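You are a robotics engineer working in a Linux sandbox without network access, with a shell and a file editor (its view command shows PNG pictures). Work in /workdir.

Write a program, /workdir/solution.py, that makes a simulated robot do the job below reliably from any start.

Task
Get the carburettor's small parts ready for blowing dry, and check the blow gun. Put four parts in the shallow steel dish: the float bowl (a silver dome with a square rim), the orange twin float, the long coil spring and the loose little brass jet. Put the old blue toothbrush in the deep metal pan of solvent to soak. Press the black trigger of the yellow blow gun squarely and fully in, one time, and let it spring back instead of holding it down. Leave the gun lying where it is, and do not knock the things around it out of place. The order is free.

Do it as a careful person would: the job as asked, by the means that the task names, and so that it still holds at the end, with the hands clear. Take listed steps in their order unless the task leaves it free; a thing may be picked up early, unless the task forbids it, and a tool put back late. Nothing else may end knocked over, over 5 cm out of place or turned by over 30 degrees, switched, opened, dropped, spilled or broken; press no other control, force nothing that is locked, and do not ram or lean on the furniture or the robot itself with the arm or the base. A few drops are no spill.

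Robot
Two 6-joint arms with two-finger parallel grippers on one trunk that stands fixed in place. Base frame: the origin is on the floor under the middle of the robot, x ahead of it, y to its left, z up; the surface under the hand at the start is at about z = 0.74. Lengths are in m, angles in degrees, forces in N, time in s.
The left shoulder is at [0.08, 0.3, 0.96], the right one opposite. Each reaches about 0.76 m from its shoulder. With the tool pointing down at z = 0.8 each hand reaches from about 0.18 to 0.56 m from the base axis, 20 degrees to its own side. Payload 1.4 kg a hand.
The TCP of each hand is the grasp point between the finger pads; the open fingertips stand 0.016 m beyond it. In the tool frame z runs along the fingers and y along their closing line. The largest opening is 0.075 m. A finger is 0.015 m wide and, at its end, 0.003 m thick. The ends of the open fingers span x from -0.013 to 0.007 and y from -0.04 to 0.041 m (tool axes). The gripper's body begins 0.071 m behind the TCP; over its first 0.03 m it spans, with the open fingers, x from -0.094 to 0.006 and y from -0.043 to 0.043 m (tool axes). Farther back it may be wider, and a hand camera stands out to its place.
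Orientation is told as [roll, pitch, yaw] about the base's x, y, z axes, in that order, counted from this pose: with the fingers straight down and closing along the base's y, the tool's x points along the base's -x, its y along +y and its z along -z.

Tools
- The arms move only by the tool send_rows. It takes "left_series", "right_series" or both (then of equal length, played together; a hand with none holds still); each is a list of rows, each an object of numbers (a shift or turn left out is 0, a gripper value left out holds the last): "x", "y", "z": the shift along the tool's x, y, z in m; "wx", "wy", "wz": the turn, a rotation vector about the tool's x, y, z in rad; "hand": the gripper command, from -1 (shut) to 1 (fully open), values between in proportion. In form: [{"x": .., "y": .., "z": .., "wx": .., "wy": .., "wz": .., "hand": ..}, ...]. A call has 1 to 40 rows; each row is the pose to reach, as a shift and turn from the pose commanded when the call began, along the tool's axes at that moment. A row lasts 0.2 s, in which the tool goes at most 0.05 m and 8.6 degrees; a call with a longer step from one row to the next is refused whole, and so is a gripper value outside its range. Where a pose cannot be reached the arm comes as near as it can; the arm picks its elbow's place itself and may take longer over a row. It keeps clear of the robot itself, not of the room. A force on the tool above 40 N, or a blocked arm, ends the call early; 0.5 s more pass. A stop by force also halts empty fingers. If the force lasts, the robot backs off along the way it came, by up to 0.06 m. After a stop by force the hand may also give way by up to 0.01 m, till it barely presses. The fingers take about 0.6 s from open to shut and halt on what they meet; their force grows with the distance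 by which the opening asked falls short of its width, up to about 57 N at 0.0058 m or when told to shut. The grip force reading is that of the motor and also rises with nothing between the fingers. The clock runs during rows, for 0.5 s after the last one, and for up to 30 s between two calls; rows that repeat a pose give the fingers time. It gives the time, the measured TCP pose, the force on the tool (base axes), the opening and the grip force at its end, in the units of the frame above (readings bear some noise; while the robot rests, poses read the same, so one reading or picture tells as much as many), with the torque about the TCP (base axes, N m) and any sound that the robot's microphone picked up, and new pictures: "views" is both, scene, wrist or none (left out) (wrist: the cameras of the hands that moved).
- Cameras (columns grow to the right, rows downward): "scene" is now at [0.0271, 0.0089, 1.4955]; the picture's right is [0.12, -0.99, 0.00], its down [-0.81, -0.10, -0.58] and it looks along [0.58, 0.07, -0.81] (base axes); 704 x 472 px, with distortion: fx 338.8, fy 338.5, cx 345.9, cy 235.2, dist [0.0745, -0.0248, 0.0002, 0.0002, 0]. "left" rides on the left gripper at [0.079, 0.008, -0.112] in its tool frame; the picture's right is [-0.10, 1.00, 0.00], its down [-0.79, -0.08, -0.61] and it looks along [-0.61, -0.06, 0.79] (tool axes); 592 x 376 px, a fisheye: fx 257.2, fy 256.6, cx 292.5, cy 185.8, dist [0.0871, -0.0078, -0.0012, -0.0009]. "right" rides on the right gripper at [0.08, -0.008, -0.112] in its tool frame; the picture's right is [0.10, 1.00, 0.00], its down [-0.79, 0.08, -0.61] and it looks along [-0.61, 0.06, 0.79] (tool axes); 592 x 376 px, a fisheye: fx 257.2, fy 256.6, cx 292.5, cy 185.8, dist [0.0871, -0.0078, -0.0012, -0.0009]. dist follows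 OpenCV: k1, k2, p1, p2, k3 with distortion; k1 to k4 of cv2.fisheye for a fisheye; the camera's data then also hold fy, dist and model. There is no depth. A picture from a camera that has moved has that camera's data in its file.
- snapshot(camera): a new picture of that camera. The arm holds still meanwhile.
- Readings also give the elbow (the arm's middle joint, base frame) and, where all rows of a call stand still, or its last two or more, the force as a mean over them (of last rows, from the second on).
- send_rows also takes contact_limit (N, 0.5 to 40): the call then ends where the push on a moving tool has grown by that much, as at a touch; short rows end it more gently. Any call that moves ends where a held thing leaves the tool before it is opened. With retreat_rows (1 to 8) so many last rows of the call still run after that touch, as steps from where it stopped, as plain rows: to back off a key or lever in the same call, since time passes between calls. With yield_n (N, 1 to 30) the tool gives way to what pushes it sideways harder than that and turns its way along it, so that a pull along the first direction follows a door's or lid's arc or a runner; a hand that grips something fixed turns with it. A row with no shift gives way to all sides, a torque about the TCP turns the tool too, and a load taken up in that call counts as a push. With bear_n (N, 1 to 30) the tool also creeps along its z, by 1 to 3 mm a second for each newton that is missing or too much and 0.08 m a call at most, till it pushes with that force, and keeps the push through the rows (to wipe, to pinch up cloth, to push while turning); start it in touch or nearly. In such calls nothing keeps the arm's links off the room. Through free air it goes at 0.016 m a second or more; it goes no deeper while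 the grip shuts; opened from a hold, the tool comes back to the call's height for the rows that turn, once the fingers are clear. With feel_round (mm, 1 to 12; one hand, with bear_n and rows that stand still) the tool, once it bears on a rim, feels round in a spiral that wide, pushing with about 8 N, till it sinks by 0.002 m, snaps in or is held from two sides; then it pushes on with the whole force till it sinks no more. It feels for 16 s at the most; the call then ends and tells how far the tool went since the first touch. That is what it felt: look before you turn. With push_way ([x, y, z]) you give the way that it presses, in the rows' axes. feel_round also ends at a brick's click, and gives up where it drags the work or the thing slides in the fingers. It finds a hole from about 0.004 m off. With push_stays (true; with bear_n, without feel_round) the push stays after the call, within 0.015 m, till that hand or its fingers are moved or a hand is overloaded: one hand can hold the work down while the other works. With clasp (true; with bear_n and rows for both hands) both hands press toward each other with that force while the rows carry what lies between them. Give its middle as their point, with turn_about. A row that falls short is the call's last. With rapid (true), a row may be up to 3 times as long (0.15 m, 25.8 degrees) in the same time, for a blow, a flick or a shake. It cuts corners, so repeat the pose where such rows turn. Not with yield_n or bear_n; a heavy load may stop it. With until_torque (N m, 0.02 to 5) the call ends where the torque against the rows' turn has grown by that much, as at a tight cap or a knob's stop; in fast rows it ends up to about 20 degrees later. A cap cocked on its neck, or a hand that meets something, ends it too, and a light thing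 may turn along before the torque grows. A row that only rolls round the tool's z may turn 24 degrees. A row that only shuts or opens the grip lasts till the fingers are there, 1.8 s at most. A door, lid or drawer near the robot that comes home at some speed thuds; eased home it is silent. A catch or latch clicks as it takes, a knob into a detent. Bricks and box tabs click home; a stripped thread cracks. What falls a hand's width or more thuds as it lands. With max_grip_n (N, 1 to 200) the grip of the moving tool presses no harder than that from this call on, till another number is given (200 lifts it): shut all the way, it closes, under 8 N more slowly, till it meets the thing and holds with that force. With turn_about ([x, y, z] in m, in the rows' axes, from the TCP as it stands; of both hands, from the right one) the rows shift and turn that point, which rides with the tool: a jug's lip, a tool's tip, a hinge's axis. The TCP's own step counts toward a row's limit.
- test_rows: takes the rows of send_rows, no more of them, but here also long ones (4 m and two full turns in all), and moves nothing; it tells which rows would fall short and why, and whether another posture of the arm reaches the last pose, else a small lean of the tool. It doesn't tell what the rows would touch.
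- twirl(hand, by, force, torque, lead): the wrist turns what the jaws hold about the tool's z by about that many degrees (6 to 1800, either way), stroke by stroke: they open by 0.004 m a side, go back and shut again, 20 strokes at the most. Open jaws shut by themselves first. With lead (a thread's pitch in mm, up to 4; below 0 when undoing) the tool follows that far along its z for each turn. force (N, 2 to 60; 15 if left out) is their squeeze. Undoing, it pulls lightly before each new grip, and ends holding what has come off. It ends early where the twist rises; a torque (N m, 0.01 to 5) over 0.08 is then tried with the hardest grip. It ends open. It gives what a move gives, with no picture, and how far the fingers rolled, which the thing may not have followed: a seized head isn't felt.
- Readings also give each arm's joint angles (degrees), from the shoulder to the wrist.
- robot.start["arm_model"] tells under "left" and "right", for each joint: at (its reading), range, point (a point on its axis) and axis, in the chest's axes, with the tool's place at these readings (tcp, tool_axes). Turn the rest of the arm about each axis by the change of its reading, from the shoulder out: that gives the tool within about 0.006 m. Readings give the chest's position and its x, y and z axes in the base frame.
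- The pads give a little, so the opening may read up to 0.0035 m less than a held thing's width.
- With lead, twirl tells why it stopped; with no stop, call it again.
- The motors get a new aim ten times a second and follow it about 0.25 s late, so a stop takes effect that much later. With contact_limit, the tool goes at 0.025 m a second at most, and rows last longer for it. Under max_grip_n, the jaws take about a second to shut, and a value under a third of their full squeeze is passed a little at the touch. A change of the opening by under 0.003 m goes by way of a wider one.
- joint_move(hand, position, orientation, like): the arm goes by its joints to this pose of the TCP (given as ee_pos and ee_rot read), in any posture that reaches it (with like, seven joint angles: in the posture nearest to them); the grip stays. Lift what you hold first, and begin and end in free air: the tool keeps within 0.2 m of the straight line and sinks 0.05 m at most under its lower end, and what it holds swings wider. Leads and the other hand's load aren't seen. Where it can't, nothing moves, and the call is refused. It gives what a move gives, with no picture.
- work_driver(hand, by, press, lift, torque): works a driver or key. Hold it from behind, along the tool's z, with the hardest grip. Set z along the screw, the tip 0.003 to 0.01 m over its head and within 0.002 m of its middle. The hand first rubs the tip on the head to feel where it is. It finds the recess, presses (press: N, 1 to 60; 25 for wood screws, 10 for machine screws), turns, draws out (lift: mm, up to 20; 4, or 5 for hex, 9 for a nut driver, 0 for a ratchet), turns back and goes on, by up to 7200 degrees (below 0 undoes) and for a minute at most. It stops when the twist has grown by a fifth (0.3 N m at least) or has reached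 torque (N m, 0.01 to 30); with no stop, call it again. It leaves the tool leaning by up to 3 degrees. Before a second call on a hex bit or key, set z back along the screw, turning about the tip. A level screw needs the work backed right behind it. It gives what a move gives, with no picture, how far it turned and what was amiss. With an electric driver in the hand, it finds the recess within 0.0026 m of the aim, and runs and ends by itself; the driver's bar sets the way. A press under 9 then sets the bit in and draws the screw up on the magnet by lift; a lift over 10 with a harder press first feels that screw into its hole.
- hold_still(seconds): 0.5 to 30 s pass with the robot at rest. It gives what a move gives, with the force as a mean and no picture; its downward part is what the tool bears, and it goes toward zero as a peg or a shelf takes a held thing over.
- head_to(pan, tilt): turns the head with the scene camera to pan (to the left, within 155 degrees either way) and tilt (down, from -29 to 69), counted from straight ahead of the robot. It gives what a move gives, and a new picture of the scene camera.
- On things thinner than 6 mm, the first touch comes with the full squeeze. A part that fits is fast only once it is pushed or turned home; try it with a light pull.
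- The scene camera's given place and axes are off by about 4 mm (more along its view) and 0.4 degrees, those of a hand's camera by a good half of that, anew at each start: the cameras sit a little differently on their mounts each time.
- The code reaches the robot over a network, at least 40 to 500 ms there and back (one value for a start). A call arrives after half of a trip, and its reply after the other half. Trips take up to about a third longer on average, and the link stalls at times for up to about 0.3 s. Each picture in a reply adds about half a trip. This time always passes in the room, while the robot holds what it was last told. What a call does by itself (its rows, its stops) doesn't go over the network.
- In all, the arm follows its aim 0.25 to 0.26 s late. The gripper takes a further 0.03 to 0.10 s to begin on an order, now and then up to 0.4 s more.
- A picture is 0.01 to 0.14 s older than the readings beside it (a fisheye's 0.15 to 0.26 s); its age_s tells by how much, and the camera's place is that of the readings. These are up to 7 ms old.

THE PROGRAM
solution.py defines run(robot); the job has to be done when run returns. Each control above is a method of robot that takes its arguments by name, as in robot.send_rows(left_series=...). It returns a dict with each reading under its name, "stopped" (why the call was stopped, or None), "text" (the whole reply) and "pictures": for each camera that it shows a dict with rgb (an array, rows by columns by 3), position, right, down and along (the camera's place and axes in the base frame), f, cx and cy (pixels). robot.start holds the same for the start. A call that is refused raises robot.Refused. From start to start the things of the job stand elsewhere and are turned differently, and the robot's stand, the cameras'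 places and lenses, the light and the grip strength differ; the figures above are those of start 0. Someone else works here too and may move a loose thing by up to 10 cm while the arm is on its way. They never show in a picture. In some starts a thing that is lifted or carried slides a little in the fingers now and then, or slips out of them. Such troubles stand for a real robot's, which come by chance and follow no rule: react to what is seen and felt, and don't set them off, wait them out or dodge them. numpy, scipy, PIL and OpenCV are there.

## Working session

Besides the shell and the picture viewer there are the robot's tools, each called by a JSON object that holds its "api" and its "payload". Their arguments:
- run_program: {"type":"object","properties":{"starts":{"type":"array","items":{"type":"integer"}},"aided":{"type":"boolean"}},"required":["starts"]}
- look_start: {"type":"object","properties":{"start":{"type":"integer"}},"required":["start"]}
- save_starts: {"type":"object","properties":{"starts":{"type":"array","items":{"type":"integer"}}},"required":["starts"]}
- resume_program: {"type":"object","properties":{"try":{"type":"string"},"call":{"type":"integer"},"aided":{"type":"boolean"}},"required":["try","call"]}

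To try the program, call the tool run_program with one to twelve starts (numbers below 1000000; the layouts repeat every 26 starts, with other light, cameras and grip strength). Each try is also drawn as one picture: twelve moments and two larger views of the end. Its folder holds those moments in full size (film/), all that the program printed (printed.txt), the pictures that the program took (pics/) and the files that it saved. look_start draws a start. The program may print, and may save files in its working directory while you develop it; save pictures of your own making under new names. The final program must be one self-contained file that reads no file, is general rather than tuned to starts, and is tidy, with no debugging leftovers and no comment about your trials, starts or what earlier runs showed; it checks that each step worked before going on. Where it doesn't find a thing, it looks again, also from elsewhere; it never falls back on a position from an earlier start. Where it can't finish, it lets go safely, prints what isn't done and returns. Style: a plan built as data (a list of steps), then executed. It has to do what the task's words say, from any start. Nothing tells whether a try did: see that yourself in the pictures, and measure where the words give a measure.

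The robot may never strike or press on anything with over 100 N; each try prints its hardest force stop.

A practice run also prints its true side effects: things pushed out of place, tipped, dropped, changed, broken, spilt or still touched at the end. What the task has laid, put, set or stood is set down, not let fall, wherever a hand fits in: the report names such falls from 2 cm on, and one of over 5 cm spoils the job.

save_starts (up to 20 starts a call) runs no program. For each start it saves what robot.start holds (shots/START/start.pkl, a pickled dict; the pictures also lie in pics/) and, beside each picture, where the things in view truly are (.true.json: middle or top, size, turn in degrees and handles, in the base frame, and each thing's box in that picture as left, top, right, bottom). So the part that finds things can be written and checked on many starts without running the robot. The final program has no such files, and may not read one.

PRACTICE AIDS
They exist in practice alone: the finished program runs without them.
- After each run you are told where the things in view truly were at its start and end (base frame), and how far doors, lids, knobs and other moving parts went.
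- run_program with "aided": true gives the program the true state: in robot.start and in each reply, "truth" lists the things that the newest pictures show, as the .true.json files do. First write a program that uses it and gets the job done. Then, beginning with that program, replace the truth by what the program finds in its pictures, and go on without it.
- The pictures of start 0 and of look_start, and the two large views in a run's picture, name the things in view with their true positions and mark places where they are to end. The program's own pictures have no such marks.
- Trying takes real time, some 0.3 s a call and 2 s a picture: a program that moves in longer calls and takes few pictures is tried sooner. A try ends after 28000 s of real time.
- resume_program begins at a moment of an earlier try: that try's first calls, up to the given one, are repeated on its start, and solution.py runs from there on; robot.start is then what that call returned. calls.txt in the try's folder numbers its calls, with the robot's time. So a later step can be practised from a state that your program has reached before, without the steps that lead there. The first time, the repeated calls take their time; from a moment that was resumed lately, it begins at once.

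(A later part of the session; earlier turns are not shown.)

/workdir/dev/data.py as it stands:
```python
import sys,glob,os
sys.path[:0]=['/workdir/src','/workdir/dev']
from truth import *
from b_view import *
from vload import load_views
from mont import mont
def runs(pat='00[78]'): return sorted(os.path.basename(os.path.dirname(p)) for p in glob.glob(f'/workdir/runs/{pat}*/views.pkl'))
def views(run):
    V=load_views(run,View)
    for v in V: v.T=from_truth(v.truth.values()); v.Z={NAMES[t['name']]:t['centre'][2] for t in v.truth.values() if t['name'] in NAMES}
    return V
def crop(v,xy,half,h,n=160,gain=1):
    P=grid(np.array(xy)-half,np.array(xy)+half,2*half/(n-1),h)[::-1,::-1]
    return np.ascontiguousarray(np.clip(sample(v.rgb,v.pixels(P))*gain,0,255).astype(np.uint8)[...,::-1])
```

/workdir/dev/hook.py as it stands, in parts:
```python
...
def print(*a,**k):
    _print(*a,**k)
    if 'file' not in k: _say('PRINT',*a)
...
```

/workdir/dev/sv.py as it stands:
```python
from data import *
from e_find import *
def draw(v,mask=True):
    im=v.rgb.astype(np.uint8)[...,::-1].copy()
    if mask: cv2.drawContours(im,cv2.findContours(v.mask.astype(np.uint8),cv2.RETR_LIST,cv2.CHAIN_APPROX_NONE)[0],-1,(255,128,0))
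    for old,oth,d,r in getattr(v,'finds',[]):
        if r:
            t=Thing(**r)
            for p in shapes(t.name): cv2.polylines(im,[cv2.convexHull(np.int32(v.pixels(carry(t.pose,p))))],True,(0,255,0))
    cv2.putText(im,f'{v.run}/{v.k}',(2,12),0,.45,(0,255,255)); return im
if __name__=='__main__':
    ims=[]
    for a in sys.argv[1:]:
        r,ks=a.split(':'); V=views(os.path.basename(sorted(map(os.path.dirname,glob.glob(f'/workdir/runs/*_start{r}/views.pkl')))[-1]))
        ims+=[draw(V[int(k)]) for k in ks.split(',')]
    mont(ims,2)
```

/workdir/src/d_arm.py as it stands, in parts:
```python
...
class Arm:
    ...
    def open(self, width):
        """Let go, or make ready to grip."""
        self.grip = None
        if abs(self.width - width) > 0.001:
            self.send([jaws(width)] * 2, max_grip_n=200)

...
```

```bash
cd /workdir; cat dev/tr.sh; c(){ sed -E 's/ +(right|left) joints allow.*//; s/; the commanded pose.*//' | grep -v '^      err' | cut -c1-170; }; for r in 121 2 122; do echo == $r; grep -B12 'PRINT While' runs/013_start$r/trace.txt | c; done
```

```text
#!/bin/bash
sed -E 's/ +(left|right) joints allow.*\]//' /workdir/runs/$1/trace.txt | awk '/^ +err/{printf " e%s", substr($0,11); next}{printf "\n%s",$0}' | tr -s ' ' | sed 's/, / /g'
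== 121
  64 t206.8 r n2 [0.5802, -0.1685, 0.813] F[5.7, 2.2, -0.8] w0.0576 0.1
  65 t208.6 r n5 [0.5822, -0.1644, 0.7882] F[-1.5, -0.6, 1.2] w0.0576 0.1
  look 18 True [ 0.9 -2.3  0.7] [-0.  -0.  -0.2]
FIND float [ 0.593 -0.163] 133 f0.0 s1.83 [ 0. -0.]
  67 t211.8 r n3 [0.5823, -0.1655, 0.7804] F[1.3, -0.1, 1.9] w0.0576 0.0
  68 t213.2 r n3 [0.581, -0.1637, 0.7689] F[-3.7, -0.9, 0.6] w0.0576 0.2
  69 t214.6 r n3 [0.5827, -0.1669, 0.7639] F[-1.2, 1.2, 2.0] w0.0576 0.1
  70 t217.5 r n3 [0.5818, -0.1663, 0.7611] F[1.7, -0.4, 1.8] w0.0256 13.3 stopped in row 1 (right hand): the held thing left the tool
PRINT While trying to put the twin float in the dish: the float is not in the fingers.
--
  look 29 True [-0.3 -0.9 -0.8] [-0.2  0.1  0.1]
FIND jet [0.301 0.031] 180 f0.0 s1.39 [-0. -0.]
  122 t345.3 r n3 [0.2928, 0.0341, 0.7761] F[-0.8, -3.5, 1.1] w0.0262 0.0
  123 t346.8 r n3 [0.2938, 0.0342, 0.762] F[1.2, 1.7, 1.1] w0.0262 0.1
  124 t348.2 r n3 [0.2935, 0.0366, 0.7618] F[0.0, -0.9, 1.6] w0.0262 0.1
  125 t349.6 r n3 [0.295, 0.0356, 0.7595] F[-1.0, -1.2, 1.8] w0.0262 0.1
  126 t352.8 r n3 [0.2947, 0.0356, 0.7595] F[-1.2, -0.8, 1.3] w0.0032 22.0
  127 t354.2 r n2 [0.2957, 0.0408, 0.7603] F[-1.6, -0.7, 1.6] w0.0262 0.1
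PRINT While trying to put the jet in the dish: the jet sits oddly in the fingers.
== 2
  look 9 True [0.4 0.8 0. ] [-0.1  0.1 -0.1]
FIND brush [0.41  0.271] 98 f0.0 s1.36 [ 1. -1.]
  29 t114.5 l n3 [0.4058, 0.2594, 0.7732] F[-2.6, 0.2, 1.5] w0.0359 0.0
  30 t115.8 l n3 [0.4065, 0.2576, 0.7624] F[-2.6, 1.3, 2.5] w0.0359 0.0
  31 t117.0 l n3 [0.409, 0.2599, 0.7576] F[-0.5, 0.4, 1.4] w0.0359 0.1
  32 t119.8 l n3 [0.4074, 0.2607, 0.757] F[0.3, 0.6, 3.4] w0.0125 18.1
  33 t121.6 l n6 [0.4091, 0.2618, 0.7996] F[0.4, 0.1, -2.4] w0.0125 18.5
  34 t124.0 l n36 [0.4394, 0.2556, 0.8701] F[-0.2, 0.4, -0.8] w0.0 30.1 stopped in row 7 (left hand): the held thing left the tool
PRINT While trying to put the toothbrush in the solvent: the brush is not in the fingers.
--
  65 t220.1 r n5 [0.2151, -0.1795, 0.794] F[0.1, 1.0, 1.7] w0.0749 0.0
  look 18 True [-0.8  0.2  0.4] [0.  0.1 0.2]
FIND bowl [ 0.221 -0.169] 47 f0.0 s1.64 [0. 1.]
  67 t223.0 r n3 [0.2163, -0.1766, 0.7873] F[-0.4, -0.3, 2.0] w0.0749 0.0
  68 t224.4 r n4 [0.2194, -0.1747, 0.7746] F[0.5, -1.6, 1.9] w0.0749 0.1
  69 t225.6 r n3 [0.2181, -0.1751, 0.7704] F[0.7, 0.6, 2.0] w0.0749 0.0
  70 t227.6 r n3 [0.2182, -0.1751, 0.7703] F[0.5, 0.6, 1.8] w0.0632 17.6
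  71 t228.8 r n2 [0.2181, -0.1751, 0.7703] F[-0.9, -0.4, 1.2] w0.0749 0.1
PRINT While trying to put the float bowl in the dish: the bowl sits oddly in the fingers.
--
  80 t246.2 r n3 [0.2149, -0.1775, 0.7865] F[-0.6, -1.1, 1.0] w0.0749 0.1
  81 t247.4 r n3 [0.2191, -0.1724, 0.7862] F[0.0, -0.9, -1.2] w0.0749 0.0
  82 t248.6 r n3 [0.2179, -0.1755, 0.789] F[2.3, 1.7, -1.6] w0.0749 0.0
  83 t250.0 r n4 [0.2161, -0.1758, 0.7753] F[0.9, 0.6, 1.0] w0.0749 0.0
  84 t251.2 r n3 [0.2159, -0.1774, 0.7682] F[-1.4, 0.8, 1.3] w0.0749 0.1
  85 t253.5 r n3 [0.2158, -0.1778, 0.7677] F[0.7, 0.4, 0.3] w0.0632 16.7
  86 t256.1 r n6 [0.2195, -0.1765, 0.8082] F[-0.7, -0.6, -0.4] w0.0433 0.1 stopped in row 6 (right hand): the held thing left the tool
PRINT While trying to put the float bowl in the dish: the bowl is not in the fingers.
--
  look 24 True [ 0.4 -0.  -0.6] [-0.1 -0.2 -0.2]
FIND bowl [ 0.225 -0.174] 53 f0.0 s1.50 [ 1. -0.]
  94 t272.5 r n3 [0.2247, -0.178, 0.7872] F[-2.8, 0.2, 1.5] w0.0749 0.0
  95 t273.9 r n4 [0.2242, -0.178, 0.7739] F[-1.1, 0.8, 1.4] w0.0749 0.1
  96 t275.2 r n3 [0.2219, -0.1779, 0.7676] F[-0.2, -0.4, 1.8] w0.0749 0.1
  97 t278.0 r n3 [0.2216, -0.1785, 0.7657] F[0.6, 0.7, 0.4] w0.0507 18.7
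  98 t279.8 r n6 [0.2241, -0.1784, 0.8068] F[0.6, 0.5, -3.3] w0.0507 18.3
  99 t285.9 r n40 [0.2937, -0.1469, 0.8146] F[-1.8, -1.8, 0.2] w0.0304 0.0 stopped in row 27 (right hand): the held thing left the tool
PRINT While trying to put the float bowl in the dish: the bowl is not in the fingers.
--
  look 39 True [-0.4  0.6  0.4] [-0.1  0.3  0.3]
FIND jet [0.246 0.134] -2 f0.0 s1.64 [ 1. -1.]
  175 t482.0 r n3 [0.2485, 0.1178, 0.7798] F[0.8, 0.9, 0.7] w0.0328 0.1
  176 t483.2 r n3 [0.2505, 0.1176, 0.7771] F[2.3, 4.7, -0.6] w0.0328 0.1
  177 t484.4 r n3 [0.2479, 0.1238, 0.7733] F[-0.5, 0.1, 1.3] w0.0328 0.0
  178 t485.8 r n4 [0.2486, 0.1199, 0.7636] F[-3.4, -3.5, 3.1] w0.0328 0.1
  179 t489.4 r n3 [0.2515, 0.1229, 0.7653] F[1.8, 3.4, 3.8] w0.0035 19.9
  180 t490.6 r n2 [0.252, 0.1235, 0.7635] F[-1.4, -3.3, 3.1] w0.0324 0.0
PRINT While trying to put the jet in the dish: the jet sits oddly in the fingers.
== 122
  111 t306.4 r n5 [0.2982, 0.0768, 0.7775] F[-0.5, 0.1, 1.3] w0.0259 0.0
  look 26 True [-0.3  0.1 -0.4] [-0.  -0.   0.2]
FIND jet [0.294 0.08 ] 179 f0.0 s1.53 [-1.  0.]
  113 t309.3 r n3 [0.2963, 0.0807, 0.7738] F[3.6, 3.4, -0.6] w0.0259 0.2
  114 t310.4 r n3 [0.2988, 0.0804, 0.7657] F[-0.1, 0.4, 2.3] w0.0259 0.0
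  115 t311.7 r n3 [0.2961, 0.081, 0.7592] F[-2.0, -4.2, 3.4] w0.0259 0.3
  116 t314.8 r n3 [0.2972, 0.0834, 0.7593] F[1.5, 1.9, 3.1] w0.0032 23.5
  117 t316.0 r n2 [0.2981, 0.0898, 0.7598] F[1.2, 1.9, 2.6] w0.0263 0.2
PRINT While trying to put the jet in the dish: the jet sits oddly in the fingers.
```

View /workdir/runs/013_start127/film.png

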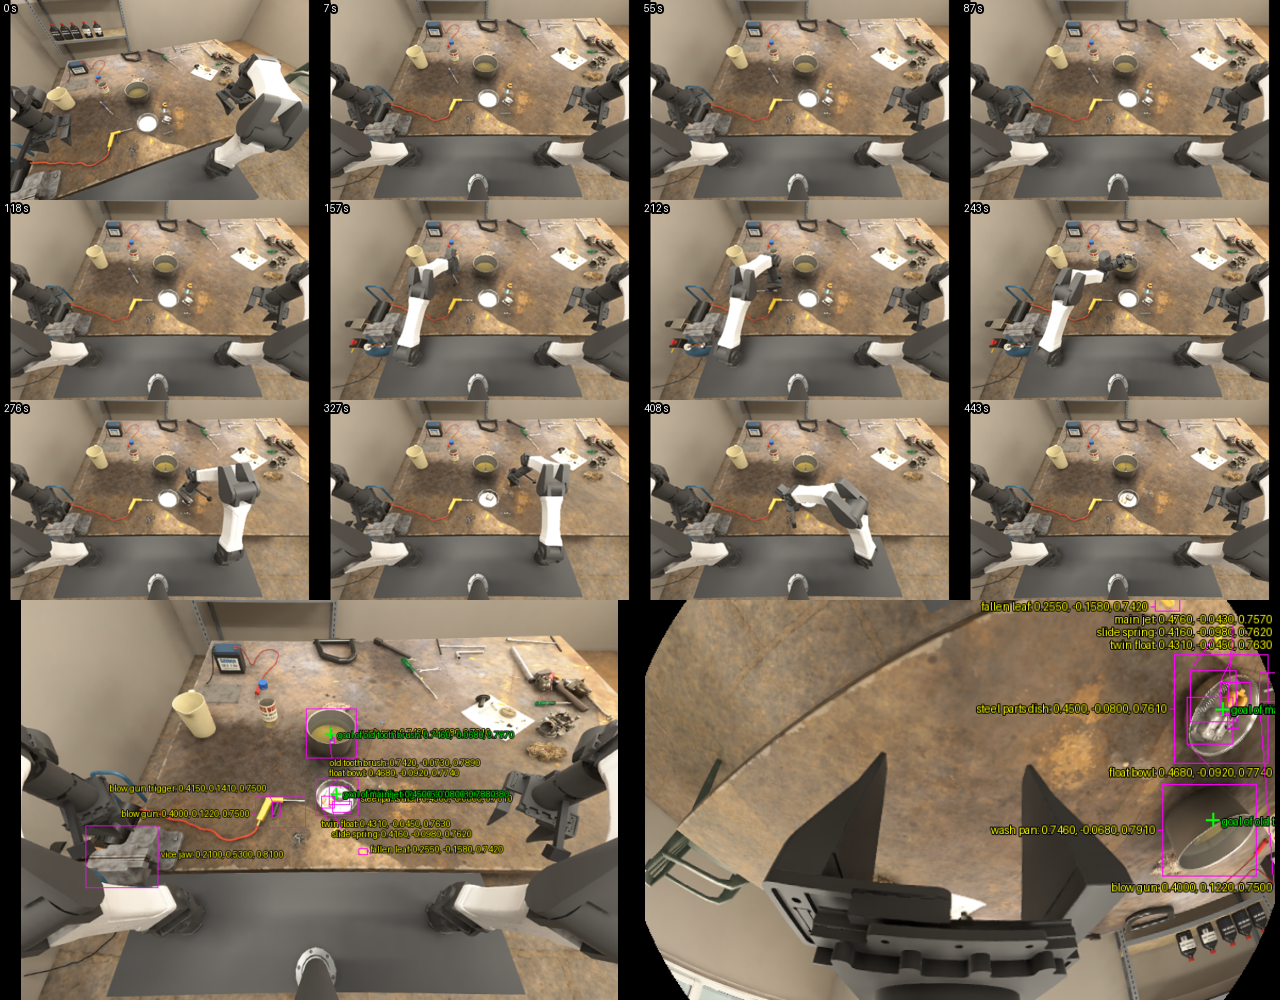

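```bash
cd /workdir; dev/tr.sh 013_start127 | sed -n '/STEP put the twin/,/^END/p' | cut -c1-150; cd dev; python3 sv.py 127:27,28,29,30
```

```text
STEP put the twin float in the dish
GRIP float 2.7 right x-8 a-0-12 l30
GRIP float 2.7 right x-8 a-0-12 l30
 102 t310.4 r n20 [0.5713 -0.275 0.813] F[-5.6 1.1 0.4] w0.0746 0.1 e[-1.4 -4. 1. ]
 look 27 True [-5.1 1.2 -1. ] [0.3 0.1 0.3]
FIND float [ 0.576 -0.26 ] 86 f0.0 s1.88 [-1. 0.]
 104 t312.8 r n2 [0.5724 -0.2749 0.8128] F[0.5 -0.6 1.0] w0.0685 0.0
 105 t314.4 r n5 [0.579 -0.2677 0.7827] F[1.3 0.3 1.2] w0.0685 0.0 e[ 2.5 4.5 -0. ]
 look 28 True [-0.4 -1.5 0. ] [-0. 0.1 -0.2]
FIND float [ 0.576 -0.259] 84 f0.0 s1.82 [0. 1.]
 107 t317.2 r n4 [0.5758 -0.2726 0.7747] F[2.7 0.3 -1.0] w0.0685 0.0 e[-0.7 -2.9 -1.1]
 108 t318.4 r n3 [0.5753 -0.2682 0.7773] F[1.6 0.0 -0.7] w0.0685 0.0 e[-1.3 1.6 1.4]
 109 t319.6 r n3 [0.5766 -0.2705 0.7742] F[6.5 -0.5 -1.1] w0.0685 0.1 e[ 0.1 -0.8 -1.5]
 110 t320.7 r n3 [0.5786 -0.2691 0.7715] F[-1.7 -1.3 1.2] w0.0685 0.0 e[2.2 0.7 7.9]
 111 t322.1 r n4 [0.5751 -0.2713 0.7548] F[-3.6 0.1 2.1] w0.0685 0.1 e[-1.2 -1.6 -3.1]
 112 t325.1 r n3 [0.5754 -0.2703 0.7549] F[-4.0 0.4 2.4] w0.0429 16.3
 113 t326.8 r n6 [0.5732 -0.2706 0.7884] F[-1.3 0.2 -0.4] w0.0429 16.0 e[-2.7 -0.4 -6.6]
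 114 t332.8 r n24 [0.4349 -0.0696 0.8193] F[-4.4 -2.6 -0.2] w0.0429 16.3 e[-2.5 -0.3 -0.6]
 look 29 True [ 3.4 -1.1 -0.6] [-0.3 -0.7 0.1]
FIND dish [ 0.445 -0.081] -0 f0.0 s1.21 [-1. 2.]
 116 t335.2 r n4 [0.4357 -0.0642 0.7984] F[0.4 0.1 1.2] w0.0429 16.1 e[2.6 2.1 1.3]
 117 t336.6 r n4 [0.4335 -0.0661 0.7864] F[-1.1 -1.3 2.1] w0.0429 16.1 e[0.5 0.3 0.1]
 118 t337.8 r n3 [0.4321 -0.0686 0.7737] F[-1.3 0.5 1.4] w0.0429 16.4 e[-0.7 -2.3 -1.9]
 119 t338.9 r n2 [0.4327 -0.0687 0.773] F[-3.1 -0.1 1.1] w0.0509 0.1
 120 t341.1 r n8 [0.4322 -0.0673 0.8185] F[0.5 0.4 -1.9] w0.0509 0.0 e[-1.2 -1.2 -2.1]
 121 t347.5 r n29 [0.4111 -0.0494 0.8625] F[-2.5 -2.5 -0.4] w0.0509 0.1 e[1.5 0.6 0.3]
 122 t348.9 r n2 [0.4121 -0.0491 0.8623] F[-1.6 -0.8 0.9] w0.0749 0.0
 look 30 True [ 0.9 -1. -0.6] [ 0.1 0.4 -0.2]
FIND float [ 0.427 -0.056] 149 f0.014 s1.34 [ 1. -5.]
END True cpu 7
```

View /workdir/tmp/m.png

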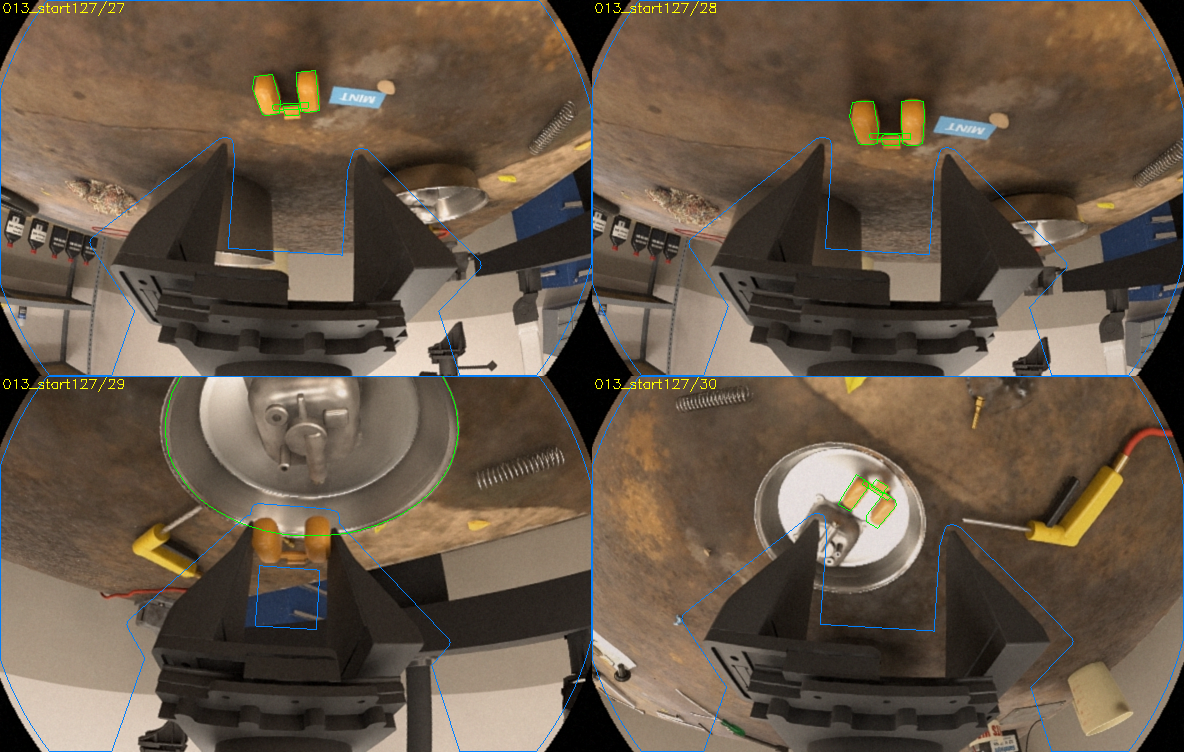

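```bash
cd /workdir; dev/tr.sh 013_start128 | sed -n '/STEP put the float bowl/,/STEP put the spring/p' | cut -c1-130 | head -90; cd dev; python3 sv.py 128:13,15,17,21,23,28
```

```text
STEP put the float bowl in the dish
GRIP bowl 0.8 right x-0 a90+0 l10
GRIP bowl 0.8 right x-0 a90+0 l10
 45 t146.6 r n27 [0.3128 -0.2305 0.8204] F[0.7 -0.6 1.4] w0.0749 0.1 e[-4.2 -0.3 -0.9]
 look 13 True [-3.6 0.9 1.5] [ 0. 0.4 -0. ]
FIND bowl [ 0.253 -0.215] -1 f0.0 s1.46 [-63. 17.]
GRIP bowl 1.5 right x-2 a-60+0 l-0
 47 t155.7 r n31 [0.2596 -0.2072 0.8192] F[-1.2 0.9 1.2] w0.0749 0.1 e[2.6 0.1 0.2]
 look 14 True [ 1. -0.1 -2.7] [-0.2 -0.6 0.5]
FIND bowl [ 0.254 -0.215] -4 f0.0 s1.60 [ 1. -0.]
 49 t158.8 r n5 [0.2532 -0.2071 0.7893] F[-1.6 0.2 1.8] w0.0749 0.1 e[-4. 0.1 -2. ]
 look 15 True [ 0.3 -0.8 1.1] [0.2 0.1 0. ]
FIND bowl [ 0.254 -0.216] -4 f0.0 s1.50 [-0. -1.]
 51 t162.1 r n3 [0.2565 -0.2073 0.7831] F[-0.4 0.7 1.5] w0.0749 0.1 e[-0.4 0.1 -0. ]
 52 t163.5 r n4 [0.2589 -0.2078 0.7716] F[0.8 0.3 2.5] w0.0749 0.1 e[ 2. -0.4 0.5]
 53 t164.7 r n3 [0.2567 -0.2062 0.765] F[0.4 -0.6 1.9] w0.0749 0.0 e[-0.2 1.2 -0. ]
 54 t166.5 r n3 [0.2565 -0.2061 0.7651] F[-0.3 -0.3 1.2] w0.0619 20.0
 55 t167.8 r n2 [0.2565 -0.2062 0.7651] F[-1.2 -1.9 0.4] w0.0749 0.0
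PRINT While trying to put the float bowl in the dish: the bowl sits oddly in the fingers.
 56 t168.8 r n2 [0.2565 -0.2062 0.765] F[-1.5 0.3 1.0] w0.0749 0.0
 57 t170.8 r n7 [0.2581 -0.2047 0.8235] F[0.2 -1.7 -2.5] w0.0749 0.0 e[1.8 1.5 3. ]
 58 t174.8 r n17 [0.2801 -0.2017 0.8515] F[-3.1 -1.3 0.2] w0.0749 0.2 e[-0. -0.1 -2.9]
 look 16 True [2. 1. 0.2] [ 0.2 0. -0.7]
FIND bowl [ 0.254 -0.214] -5 f0.0 s1.89 [-0. 1.]
GRIP bowl 1.6 right x-1 a-60+0 l-10
GRIP bowl 1.6 right x-1 a-60+0 l-10
 60 t181.6 r n17 [0.2558 -0.2101 0.8216] F[1.0 0.1 -0.6] w0.0749 0.0 e[ 0.5 -1. 0.9]
 look 17 True [-2.6 -0.8 -0.7] [-0. -0.1 0.6]
FIND bowl [ 0.254 -0.215] -3 f0.0 s1.87 [-0. -1.]
 62 t185.2 r n5 [0.2552 -0.209 0.7896] F[0.0 -1.0 1.8] w0.0749 0.1 e[-2.7 0.2 -1.4]
 look 18 True [ 1.2 -1. 0.3] [-0. -0. -0.3]
FIND bowl [ 0.254 -0.215] -3 f0.0 s1.62 [ 0. -0.]
 64 t188.2 r n3 [0.2548 -0.2093 0.7828] F[-1.0 -1.4 0.7] w0.0749 0.0 e[-2.4 -0.7 -0.9]
 65 t189.4 r n3 [0.2575 -0.2079 0.7836] F[1.6 -0.6 -2.0] w0.0749 0.1 e[ 0.3 0.7 -0.1]
 66 t190.9 r n4 [0.2602 -0.2088 0.7724] F[-1.8 1.3 0.8] w0.0749 0.0 e[ 3. -0.2 0.7]
 67 t192.1 r n3 [0.2576 -0.2082 0.7655] F[-0.5 0.2 1.5] w0.0749 0.1 e[ 0.4 0.4 -0.2]
 68 t193.9 r n3 [0.2571 -0.2089 0.7647] F[1.7 -0.3 1.4] w0.0624 16.5
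 69 t195.7 r n6 [0.2586 -0.2083 0.8063] F[1.3 -1.3 -1.9] w0.0624 16.7 e[1.5 0.6 1.4]
 70 t204.5 r n40 [0.3192 -0.184 0.8214] F[-1.5 -0.5 0.2] w0.0624 16.2
 71 t210.0 r n24 [0.3578 -0.0955 0.8233] F[-1.4 -1.0 0.0] w0.0624 16.3 e[-2.3 -1.3 -1.5]
 look 19 True [-1. -2.3 -0.6] [-0.9 0.6 -0.2]
FIND dish [ 0.348 -0.082] -0 f0.0 s1.45 [-1. -1.]
 73 t212.9 r n4 [0.3602 -0.0926 0.8016] F[1.1 -0.3 1.2] w0.0624 16.3 e[-0.6 0. -0.8]
 74 t214.1 r n3 [0.3616 -0.0943 0.7918] F[-0.2 1.1 1.5] w0.0624 16.1 e[ 0.7 -1.7 0.3]
 75 t215.3 r n3 [0.3611 -0.0918 0.7802] F[0.6 -0.5 2.4] w0.0624 16.1 e[ 0.2 0.7 -0.2]
 76 t216.4 r n2 [0.3611 -0.0919 0.7802] F[-0.4 -1.2 2.5] w0.0705 0.1
 77 t218.4 r n7 [0.3629 -0.0923 0.8272] F[-0.1 1.2 -1.6] w0.0705 0.1 e[2.2 0.5 1.6]
 78 t224.9 r n29 [0.3625 -0.0849 0.857] F[-1.1 0.5 0.8] w0.0705 0.1 e[ 0.5 1.2 -0.3]
 79 t226.1 r n2 [0.3626 -0.085 0.8569] F[-1.7 0.1 1.1] w0.0749 0.0
 look 20 True [ 2.3 2.2 -0.4] [ 0.4 -0.6 0.3]
FIND bowl [ 0.356 -0.101] -151 f0.014 s1.26 [-2. 1.]
END True cpu 17
STEP put the twin float in the dish
GRIP float 1.3 right x-8 a-0+0 l30
GRIP float 1.3 right x-8 a-0+0 l30
 81 t235.0 r n21 [0.476 -0.2064 0.8139] F[4.8 0.6 -0.4] w0.0749 0.0 e[-0.4 0.5 -1.8]
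 look 21 True [-3.2 1.3 0.6] [0.1 0.5 0.2]
FIND float [ 0.49 -0.205] 89 f0.0 s0.66 [15. -1.]
GRIP float 1.3 right x-8 a-0+0 l30
 83 t239.4 r n7 [0.4962 -0.2102 0.823] F[-4.8 1.4 0.7] w0.0749 0.1 e[ 1. -0.4 7.8]
 look 22 True [ 0.1 -0.2 0.7] [ 0. -0. -0.]
FIND float [ 0.49 -0.203] 91 f0.0 s0.62 [-0. 2.]
 85 t242.5 r n2 [0.4964 -0.2101 0.8231] F[-2.6 0.1 1.5] w0.0619 0.1
 86 t244.3 r n6 [0.493 -0.2077 0.7803] F[-1.4 -1.5 2.0] w0.0619 0.1 e[-2.3 0. -3.9]
 look 23 True [-0. -2.3 0.1] [ 0. -0.1 -0.3]
FIND float [ 0.49 -0.201] 87 f0.0 s0.57 [-0. 1.]
 88 t247.6 r n4 [0.4955 -0.2033 0.7768] F[1.7 -0.9 -0.7] w0.0619 0.0 e[ 0.7 0.6 -0.5]
 89 t248.8 r n3 [0.4956 -0.2036 0.775] F[6.4 -1.6 4.4] w0.0621 0.5 e[0.8 0.3 9.7]
 90 t250.2 r n4 [0.4955 -0.2039 0.7734] F[2.2 -0.4 10.9] w0.0621 0.1 e[ 0.7 0. 14.1]
 91 t251.7 r n4 [0.4955 -0.2035 0.7731] F[3.2 -2.6 14.1] w0.0621 0.4 e[ 0.7 0.4 16.8]
 92 t254.5 r n3 [0.492 -0.2033 0.7581] F[-0.9 -1.3 -0.1] w0.0213 0.0 stopped in row 1 (right hand): the force on the tool passed i
PRINT While trying to put the twin float in the dish: the right arm was stopped: stopped in row 1 (right hand): the force on the t
 93 t263.1 r n40 [0.2784 -0.2066 0.8171] F[1.1 -0.5 -0.7] w0.0213 0.1 stops so far: 1 the hardest at 40 N
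 94 t265.2 r n7 [0.2595 -0.2087 0.8085] F[-0.8 -0.3 1.4] w0.0213 0.0 stops so far: 1 the hardest at 40 N e[ 0. 0.6 -0.4]
 95 t266.6 r n4 [0.2594 -0.2096 0.7835] F[0.4 0.3 2.3] w0.0213 0.1 stops so far: 1 the hardest at 40 N e[-0.1 -0.3 -2.2]
 96 t267.8 r n3 [0.2589 -0.21 0.775] F[0.3 -0.2 2.2] w0.0213 0.1 stops so far: 1 the hardest at 40 N e[-0.6 -0.7 0.4]
 97 t269.0 r n3 [0.2608 -0.209 0.7643] F[-0.6 0.8 1.8] w0.0213 0.1 stops so far: 1 the hardest at 40 N e[1.3 0.3 0.7]
 98 t270.2 r n2 [0.26 -0.2088 0.764] F[-1.2 0.0 2.2] w0.0294 0.0 stops so far: 1 the hardest at 40 N
 99 t272.3 r n7 [0.2619 -0.2081 0.8115] F[0.4 0.8 -1.4] w0.0294 0.0 stops so far: 1 the hardest at 40 N e[2.4 1.2 2.6]
 100 t276.3 r n17 [0.2785 -0.1964 0.8515] F[-2.8 -1.7 0.6] w0.0294 0.1 stops so far: 1 the hardest at 40 N e[-0.6 -0.7 -1.2]
 101 t277.8 r n2 [0.2788 -0.1966 0.8512] F[-0.8 0.1 0.1] w0.0746 0.1 stops so far: 1 the hardest at 40 N
 look 24 True [ 3.7 1.6 -1.8] [ 0.3 -0.4 -0.2]
FIND NONE float [ 0.251 -0.209] -63 f0.0 s0.00 None
 103 t283.7 r n16 [0.2655 -0.1607 0.8473] F[-0.7 -2.6 -0.2] w0.0746 0.0 stops so far: 1 the hardest at 40 N e[-0.2 1.2 -0.6]
 look 25 True [-0.1 -0.2 -0.7] [-0.3 0. -0.1]
FIND NONE float [ 0.251 -0.209] -63 f0.0 s0.00 None
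 105 t291.1 r n26 [0.2707 -0.2245 0.8572] F[2.9 1.0 -1.6] w0.0746 0.0 stops so far: 1 the hardest at 40 N e[-0.6 -1.2 0.4]
 look 26 True [-0. -0.1 1. ] [ 0.3 -0.4 0.5]
FIND NONE float [ 0.251 -0.209] -63 f0.0 s0.00 None
 107 t296.6 r n14 [0.2305 -0.4217 1.0014] F[0.5 2.1 -1.4] w0.0746 0.1 stops so far: 1 the hardest at 40 N e[-1.3 3.1 0.2]
```

View /workdir/tmp/m.png

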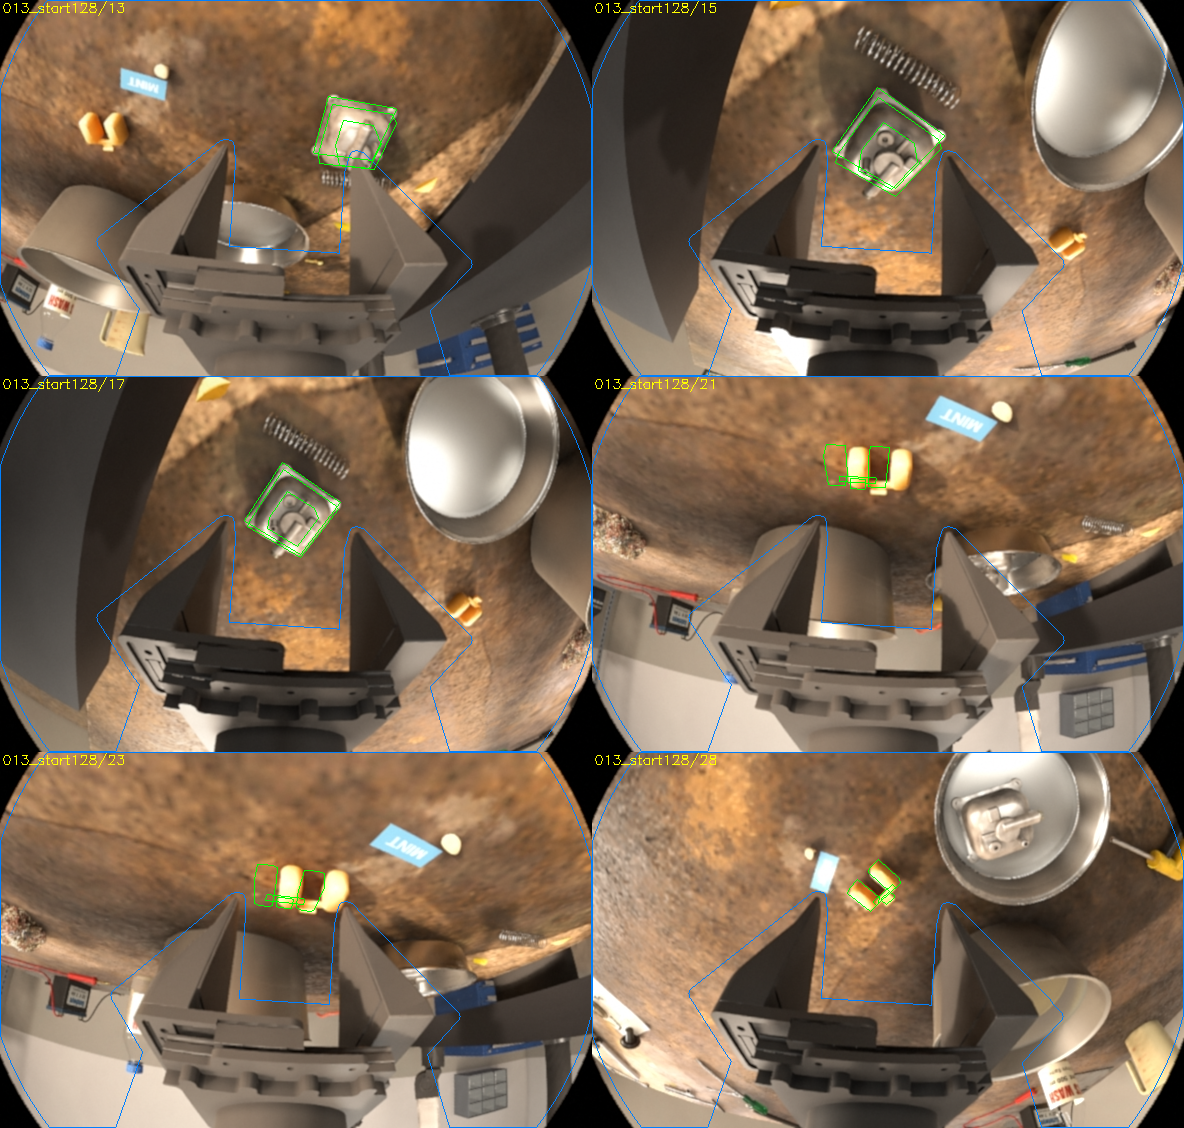

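```bash
cd /workdir; dev/tr.sh 013_start119 | sed -n '/STEP put the float bowl/,/^END/p;/STEP put the jet/,/^END/p' | cut -c1-130 ; cd dev; python3 sv.py 119:15,16,24,27,28,18
```

```text
STEP put the float bowl in the dish
GRIP bowl 0.8 right x-5 a-0+0 l10
GRIP bowl 0.8 right x-5 a-0+0 l10
 45 t160.7 r n17 [0.3606 -0.1717 0.8178] F[0.4 0.3 1.9] w0.0749 0.1 e[-1.5 3.7 -2.9]
 look 13 True [-4.3 -0.2 0.4] [0.1 0.3 0.2]
FIND bowl [ 0.376 -0.18 ] -0 f0.0 s1.68 [ 0. -1.]
 47 t165.3 r n5 [0.3673 -0.1788 0.7891] F[-1.8 0.1 1.1] w0.0749 0.0 e[ 0.2 -3. -1.3]
 look 14 True [-0.4 1.3 0.2] [0. 0. 0.3]
FIND bowl [ 0.376 -0.18 ] -1 f0.0 s1.48 [-0. -0.]
 49 t169.2 r n3 [0.367 -0.175 0.7833] F[-1.0 -1.2 1.7] w0.0749 0.1 e[-0.5 1.9 0.2]
 50 t170.8 r n4 [0.3681 -0.1777 0.7721] F[-0.7 1.2 0.9] w0.0749 0.0 e[ 0.5 -0.8 1. ]
 51 t172.2 r n3 [0.3666 -0.1768 0.7637] F[-0.4 -0.7 1.7] w0.0749 0.1 e[-1. 0.1 -1.4]
 52 t175.1 r n3 [0.3664 -0.177 0.7635] F[-2.0 -0.9 1.0] w0.0526 18.4
 53 t177.1 r n6 [0.3651 -0.1775 0.803] F[-0.2 0.1 -2.8] w0.0526 18.2 e[-1. -0.4 -0.5]
 54 t182.9 r n24 [0.3871 -0.0006 0.8232] F[-3.2 -4.3 -0.4] w0.0526 18.2 e[ 0.4 -0.8 -1.9]
 look 15 True [ 2.2 -4.1 -0.9] [-0.5 -0. -0.5]
FIND dish [ 0.403 -0.028] -0 f0.0 s1.72 [-3. 0.]
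 56 t186.1 r n4 [0.3813 0.0066 0.8031] F[-1.4 -0.5 1.0] w0.0526 18.3 e[-0.7 2.2 0.1]
 57 t187.6 r n3 [0.3841 0.0034 0.7921] F[-0.5 0.1 0.5] w0.0526 18.1 e[ 2. -1. 0.1]
 58 t189.0 r n3 [0.3825 0.0048 0.7814] F[0.3 0.1 1.3] w0.0526 17.4 e[0.4 0.3 0.4]
 59 t190.4 r n2 [0.3824 0.0047 0.7813] F[-0.3 -0.3 1.4] w0.0605 0.0
 60 t192.6 r n7 [0.3828 0.0035 0.8274] F[0.1 0.9 -1.7] w0.0605 0.0 e[ 0.9 -0.8 1.4]
 61 t198.2 r n24 [0.2309 -0.4246 1.0036] F[2.9 -1.1 2.5] w0.0605 0.1 e[-0.9 0.2 2.3]
 62 t204.0 l n25 [0.375 -0.0267 0.8637] F[-3.6 5.0 -1.2] w0.0218 0.1 e[ 2.4 -3.8 -0.2]
 63 t205.5 l n2 [0.375 -0.0271 0.8637] F[-1.3 2.3 0.2] w0.0745 0.1
 look 16 True [ 2.8 3.5 -1. ] [0.2 0.5 0.2]
FIND bowl [0.381 0.009] -55 f0.014 s1.47 [-12. 17.]
END True cpu 10
STEP put the jet in the dish
GRIP jet 3.4 right x-8 a-0+0 l-0
GRIP jet 3.4 right x-8 a-0+0 l-0
 109 t341.8 r n11 [0.2864 0.0883 0.813] F[0.9 -0.2 0.8] w0.0749 0.0 e[3.5 3.8 2.3]
 look 25 True [ 0.5 -4.1 -2.1] [-0.4 0. -0. ]
FIND jet [0.299 0.079] -0 f0.0 s1.86 [-0. 0.]
 111 t345.2 r n2 [0.2857 0.0863 0.8116] F[-3.4 -4.9 0.9] w0.0257 0.3
 112 t346.9 r n5 [0.282 0.0861 0.7794] F[0.0 -0.2 1.7] w0.0257 0.0 e[-0.6 -2.8 -3.1]
 look 26 True [ 2. -0.8 0.3] [ 0. -0.1 -0.2]
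FIND jet [0.3 0.079] -1 f0.0 s1.80 [1. 0.]
 114 t350.6 r n3 [0.2797 0.0891 0.7751] F[0.6 -0.4 1.2] w0.0257 0.1 e[-1.5 -0.8 -0.1]
 115 t352.2 r n4 [0.2807 0.0911 0.7638] F[0.7 0.1 1.2] w0.0257 0.1 e[-0.6 1. 0.6]
 116 t353.6 r n3 [0.2818 0.0883 0.7592] F[-3.8 -3.1 2.2] w0.0257 0.2 e[ 0.4 -1.8 2.1]
 117 t356.1 r n3 [0.2826 0.089 0.7593] F[-1.5 -3.0 1.5] w0.0062 19.8
 118 t358.1 r n6 [0.2835 0.0867 0.7987] F[0.3 1.1 -2.1] w0.0062 19.7 e[ 1.3 -1.7 -0.9]
 119 t363.7 r n23 [0.4013 -0.0127 0.8195] F[-1.5 -0.1 1.2] w0.0062 20.3 e[-0.7 -0.7 0.8]
 look 27 True [-1. 2.3 2.4] [ 0.4 -0.1 0.3]
FIND dish [ 0.407 -0.029] -0 f0.0 s1.73 [ 3. -1.]
 121 t367.2 r n5 [0.4024 -0.0152 0.7999] F[-5.5 -2.7 4.1] w0.0062 19.6 e[-3.5 -0.4 6.8]
 122 t368.9 r n4 [0.4026 -0.0153 0.7986] F[-7.2 -4.0 10.6] w0.0062 19.8 e[-3.3 -0.5 16.5]
 123 t370.7 r n5 [0.401 -0.0132 0.7975] F[-1.7 -3.2 18.5] w0.0062 19.5 e[-4.9 1.6 26.4]
 124 t372.6 r n2 [0.4011 -0.0127 0.8013] F[-2.9 -2.4 1.3] w0.014 0.1 right hand out of reach approached as far as the arm can: row
 125 t374.6 r n6 [0.4034 -0.0125 0.7966] F[2.1 -0.2 11.1] w0.014 1.0 e[ -2.5 2.4 -19.7]
 126 t378.2 r n14 [0.3975 -0.0159 0.8112] F[-2.8 -2.8 0.4] w0.014 0.2 e[ -0.9 -3.7 -46.6]
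 127 t379.8 r n2 [0.3977 -0.0156 0.8132] F[-3.4 -3.1 -0.4] w0.0749 0.0
 look 28 True [ 0.6 -0.2 -0.4] [ 0.1 -0.1 -0.3]
FIND jet [ 0.423 -0.046] -53 f0.014 s1.61 [ 5. -17.]
END True cpu 13
```

View /workdir/tmp/m.png

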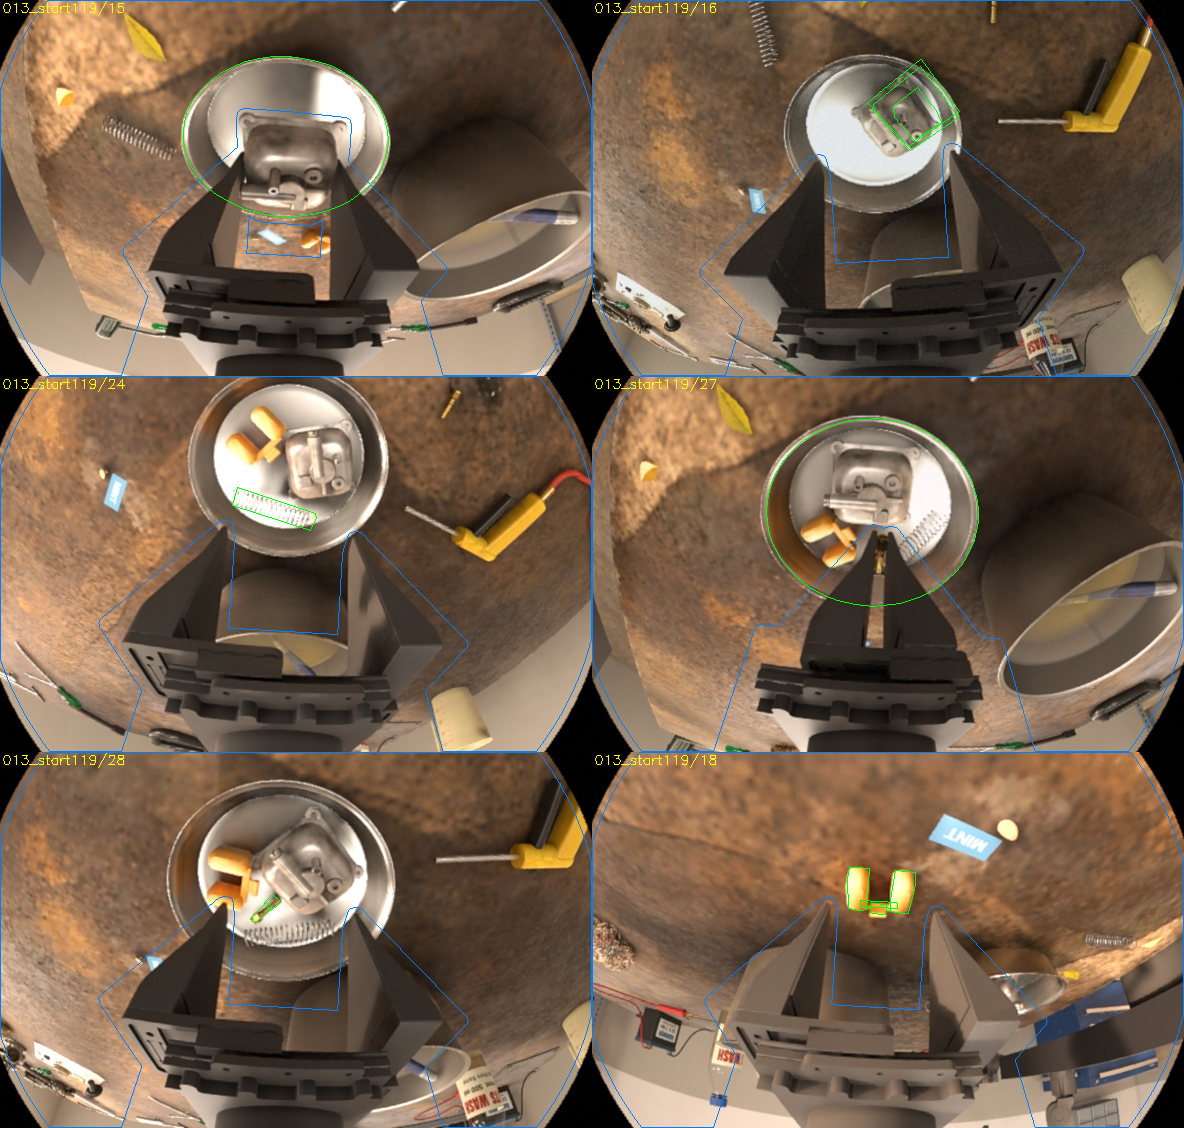

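```bash
cd /workdir; python3 - <<'E'
import pickle,glob
for f in sorted(glob.glob('runs/*/log.pkl')):
    L=pickle.load(open(f,'rb'))
    for i,(n,kw,r) in enumerate(L):
        if 'out of reach' in r.get('text','') or (r.get('stopped') and 'left the tool' not in r['stopped']):
            print(f,i+1,[l for l in r['text'].split('\n') if not l.startswith(('right_','left_','chest','clock','head ','right joints','left joints'))])
L=pickle.load(open('runs/013_start119/log.pkl','rb'))
for i in range(120,128):
    n,kw,r=L[i]
    if n=='send_rows': print(i+1,{k:round(v,4) for k,v in kw['right_series'][-1].items()},r['right_ee_pos'],r['right_ee_rot'],r['right_joint angles'])
print(L[123][2].keys())
E
```

```text
runs/003_start11/log.pkl 41 ["left hand out of reach, approached as far as the arm can: row 7 (row 7: the arm can't take that pose from this posture; short by 0.021 m and 4.0 degrees)"]
runs/003_start11/log.pkl 42 ["left hand out of reach, approached as far as the arm can: row 1 (row 1: the arm can't take that pose from this posture; short by 0.007 m and 5.0 degrees)"]
runs/013_start119/log.pkl 124 ["right hand out of reach, approached as far as the arm can: row 1 (row 1: the arm can't take that pose from this posture; short by 0.0 m and 3.0 degrees)"]
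runs/013_start128/log.pkl 92 ['stops so far: 1, the hardest at 40 N', 'stopped in row 1 (right hand): the force on the tool passed its limit at 40 N (the readings are from after the stop); the commanded pose is now the measured one']
121 {'x': -0.0068, 'y': 0.0013, 'z': 0.027, 'wx': 0.0093, 'wy': -0.0218, 'wz': -0.0093} [0.4024, -0.0152, 0.7999] [1.3, 1.2, -58.0] [33.7, 45.2, 0.0, 83.6, 49.8, 88.8, 91.7]
122 {'x': -0.0018, 'y': 0.0002, 'z': 0.0177, 'wx': 0.0014, 'wy': -0.0012, 'wz': 0.0066} [0.4026, -0.0153, 0.7986] [1.2, 2.1, -57.8] [33.3, 45.5, 0.0, 83.6, 49.7, 87.9, 91.2]
123 {'x': 0.0028, 'y': -0.0053, 'z': 0.021, 'wx': 0.0138, 'wy': -0.0154, 'wz': 0.0045} [0.401, -0.0132, 0.7975] [1.1, 2.1, -57.6] [33.6, 45.8, 0.0, 83.4, 49.6, 87.9, 91.3]
124 {'hand': -0.6213} [0.4011, -0.0127, 0.8013] [1.2, 2.7, -57.4] [33.5, 45.4, 0.0, 83.2, 50.1, 87.4, 90.9]
125 {'x': -0.0026, 'y': 0.007, 'z': -0.0224, 'wx': -0.0276, 'wy': -0.0321, 'wz': 0.0136} [0.4034, -0.0125, 0.7966] [2.9, 3.5, -57.8] [33.0, 44.9, 0.0, 85.6, 46.6, 86.5, 91.0]
126 {'x': 0.0087, 'y': -0.0052, 'z': -0.0413, 'wx': 0.0134, 'wy': -0.0093, 'wz': -0.7932} [0.3975, -0.0159, 0.8112] [1.6, -1.7, -13.7] [35.8, 49.1, 0.0, 73.1, 55.5, 90.2, 49.5]
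127 {'hand': 1.0} [0.3977, -0.0156, 0.8132] [1.4, -1.8, -13.5] [36.0, 49.2, 0.0, 72.6, 56.0, 90.5, 49.4]
dict_keys(['stopped', 'text', 'clock', 'left_ee_pos', 'left_ee_rot', 'left_ft_force', 'left_mean force', 'left_ft_torque', 'left_gripper_width', 'left_gripper_force', 'left_joint angles', 'left_elbow', 'right_ee_pos', 'right_ee_rot', 'right_ft_force', 'right_mean force', 'right_ft_torque', 'right_gripper_width', 'right_gripper_force', 'right_joint angles', 'right_elbow', 'right hand out of reach, approached as far as the arm can', "right joints allow a turn about the tool's z of", 'chest position', 'chest axes', 'head pan, tilt'])
```

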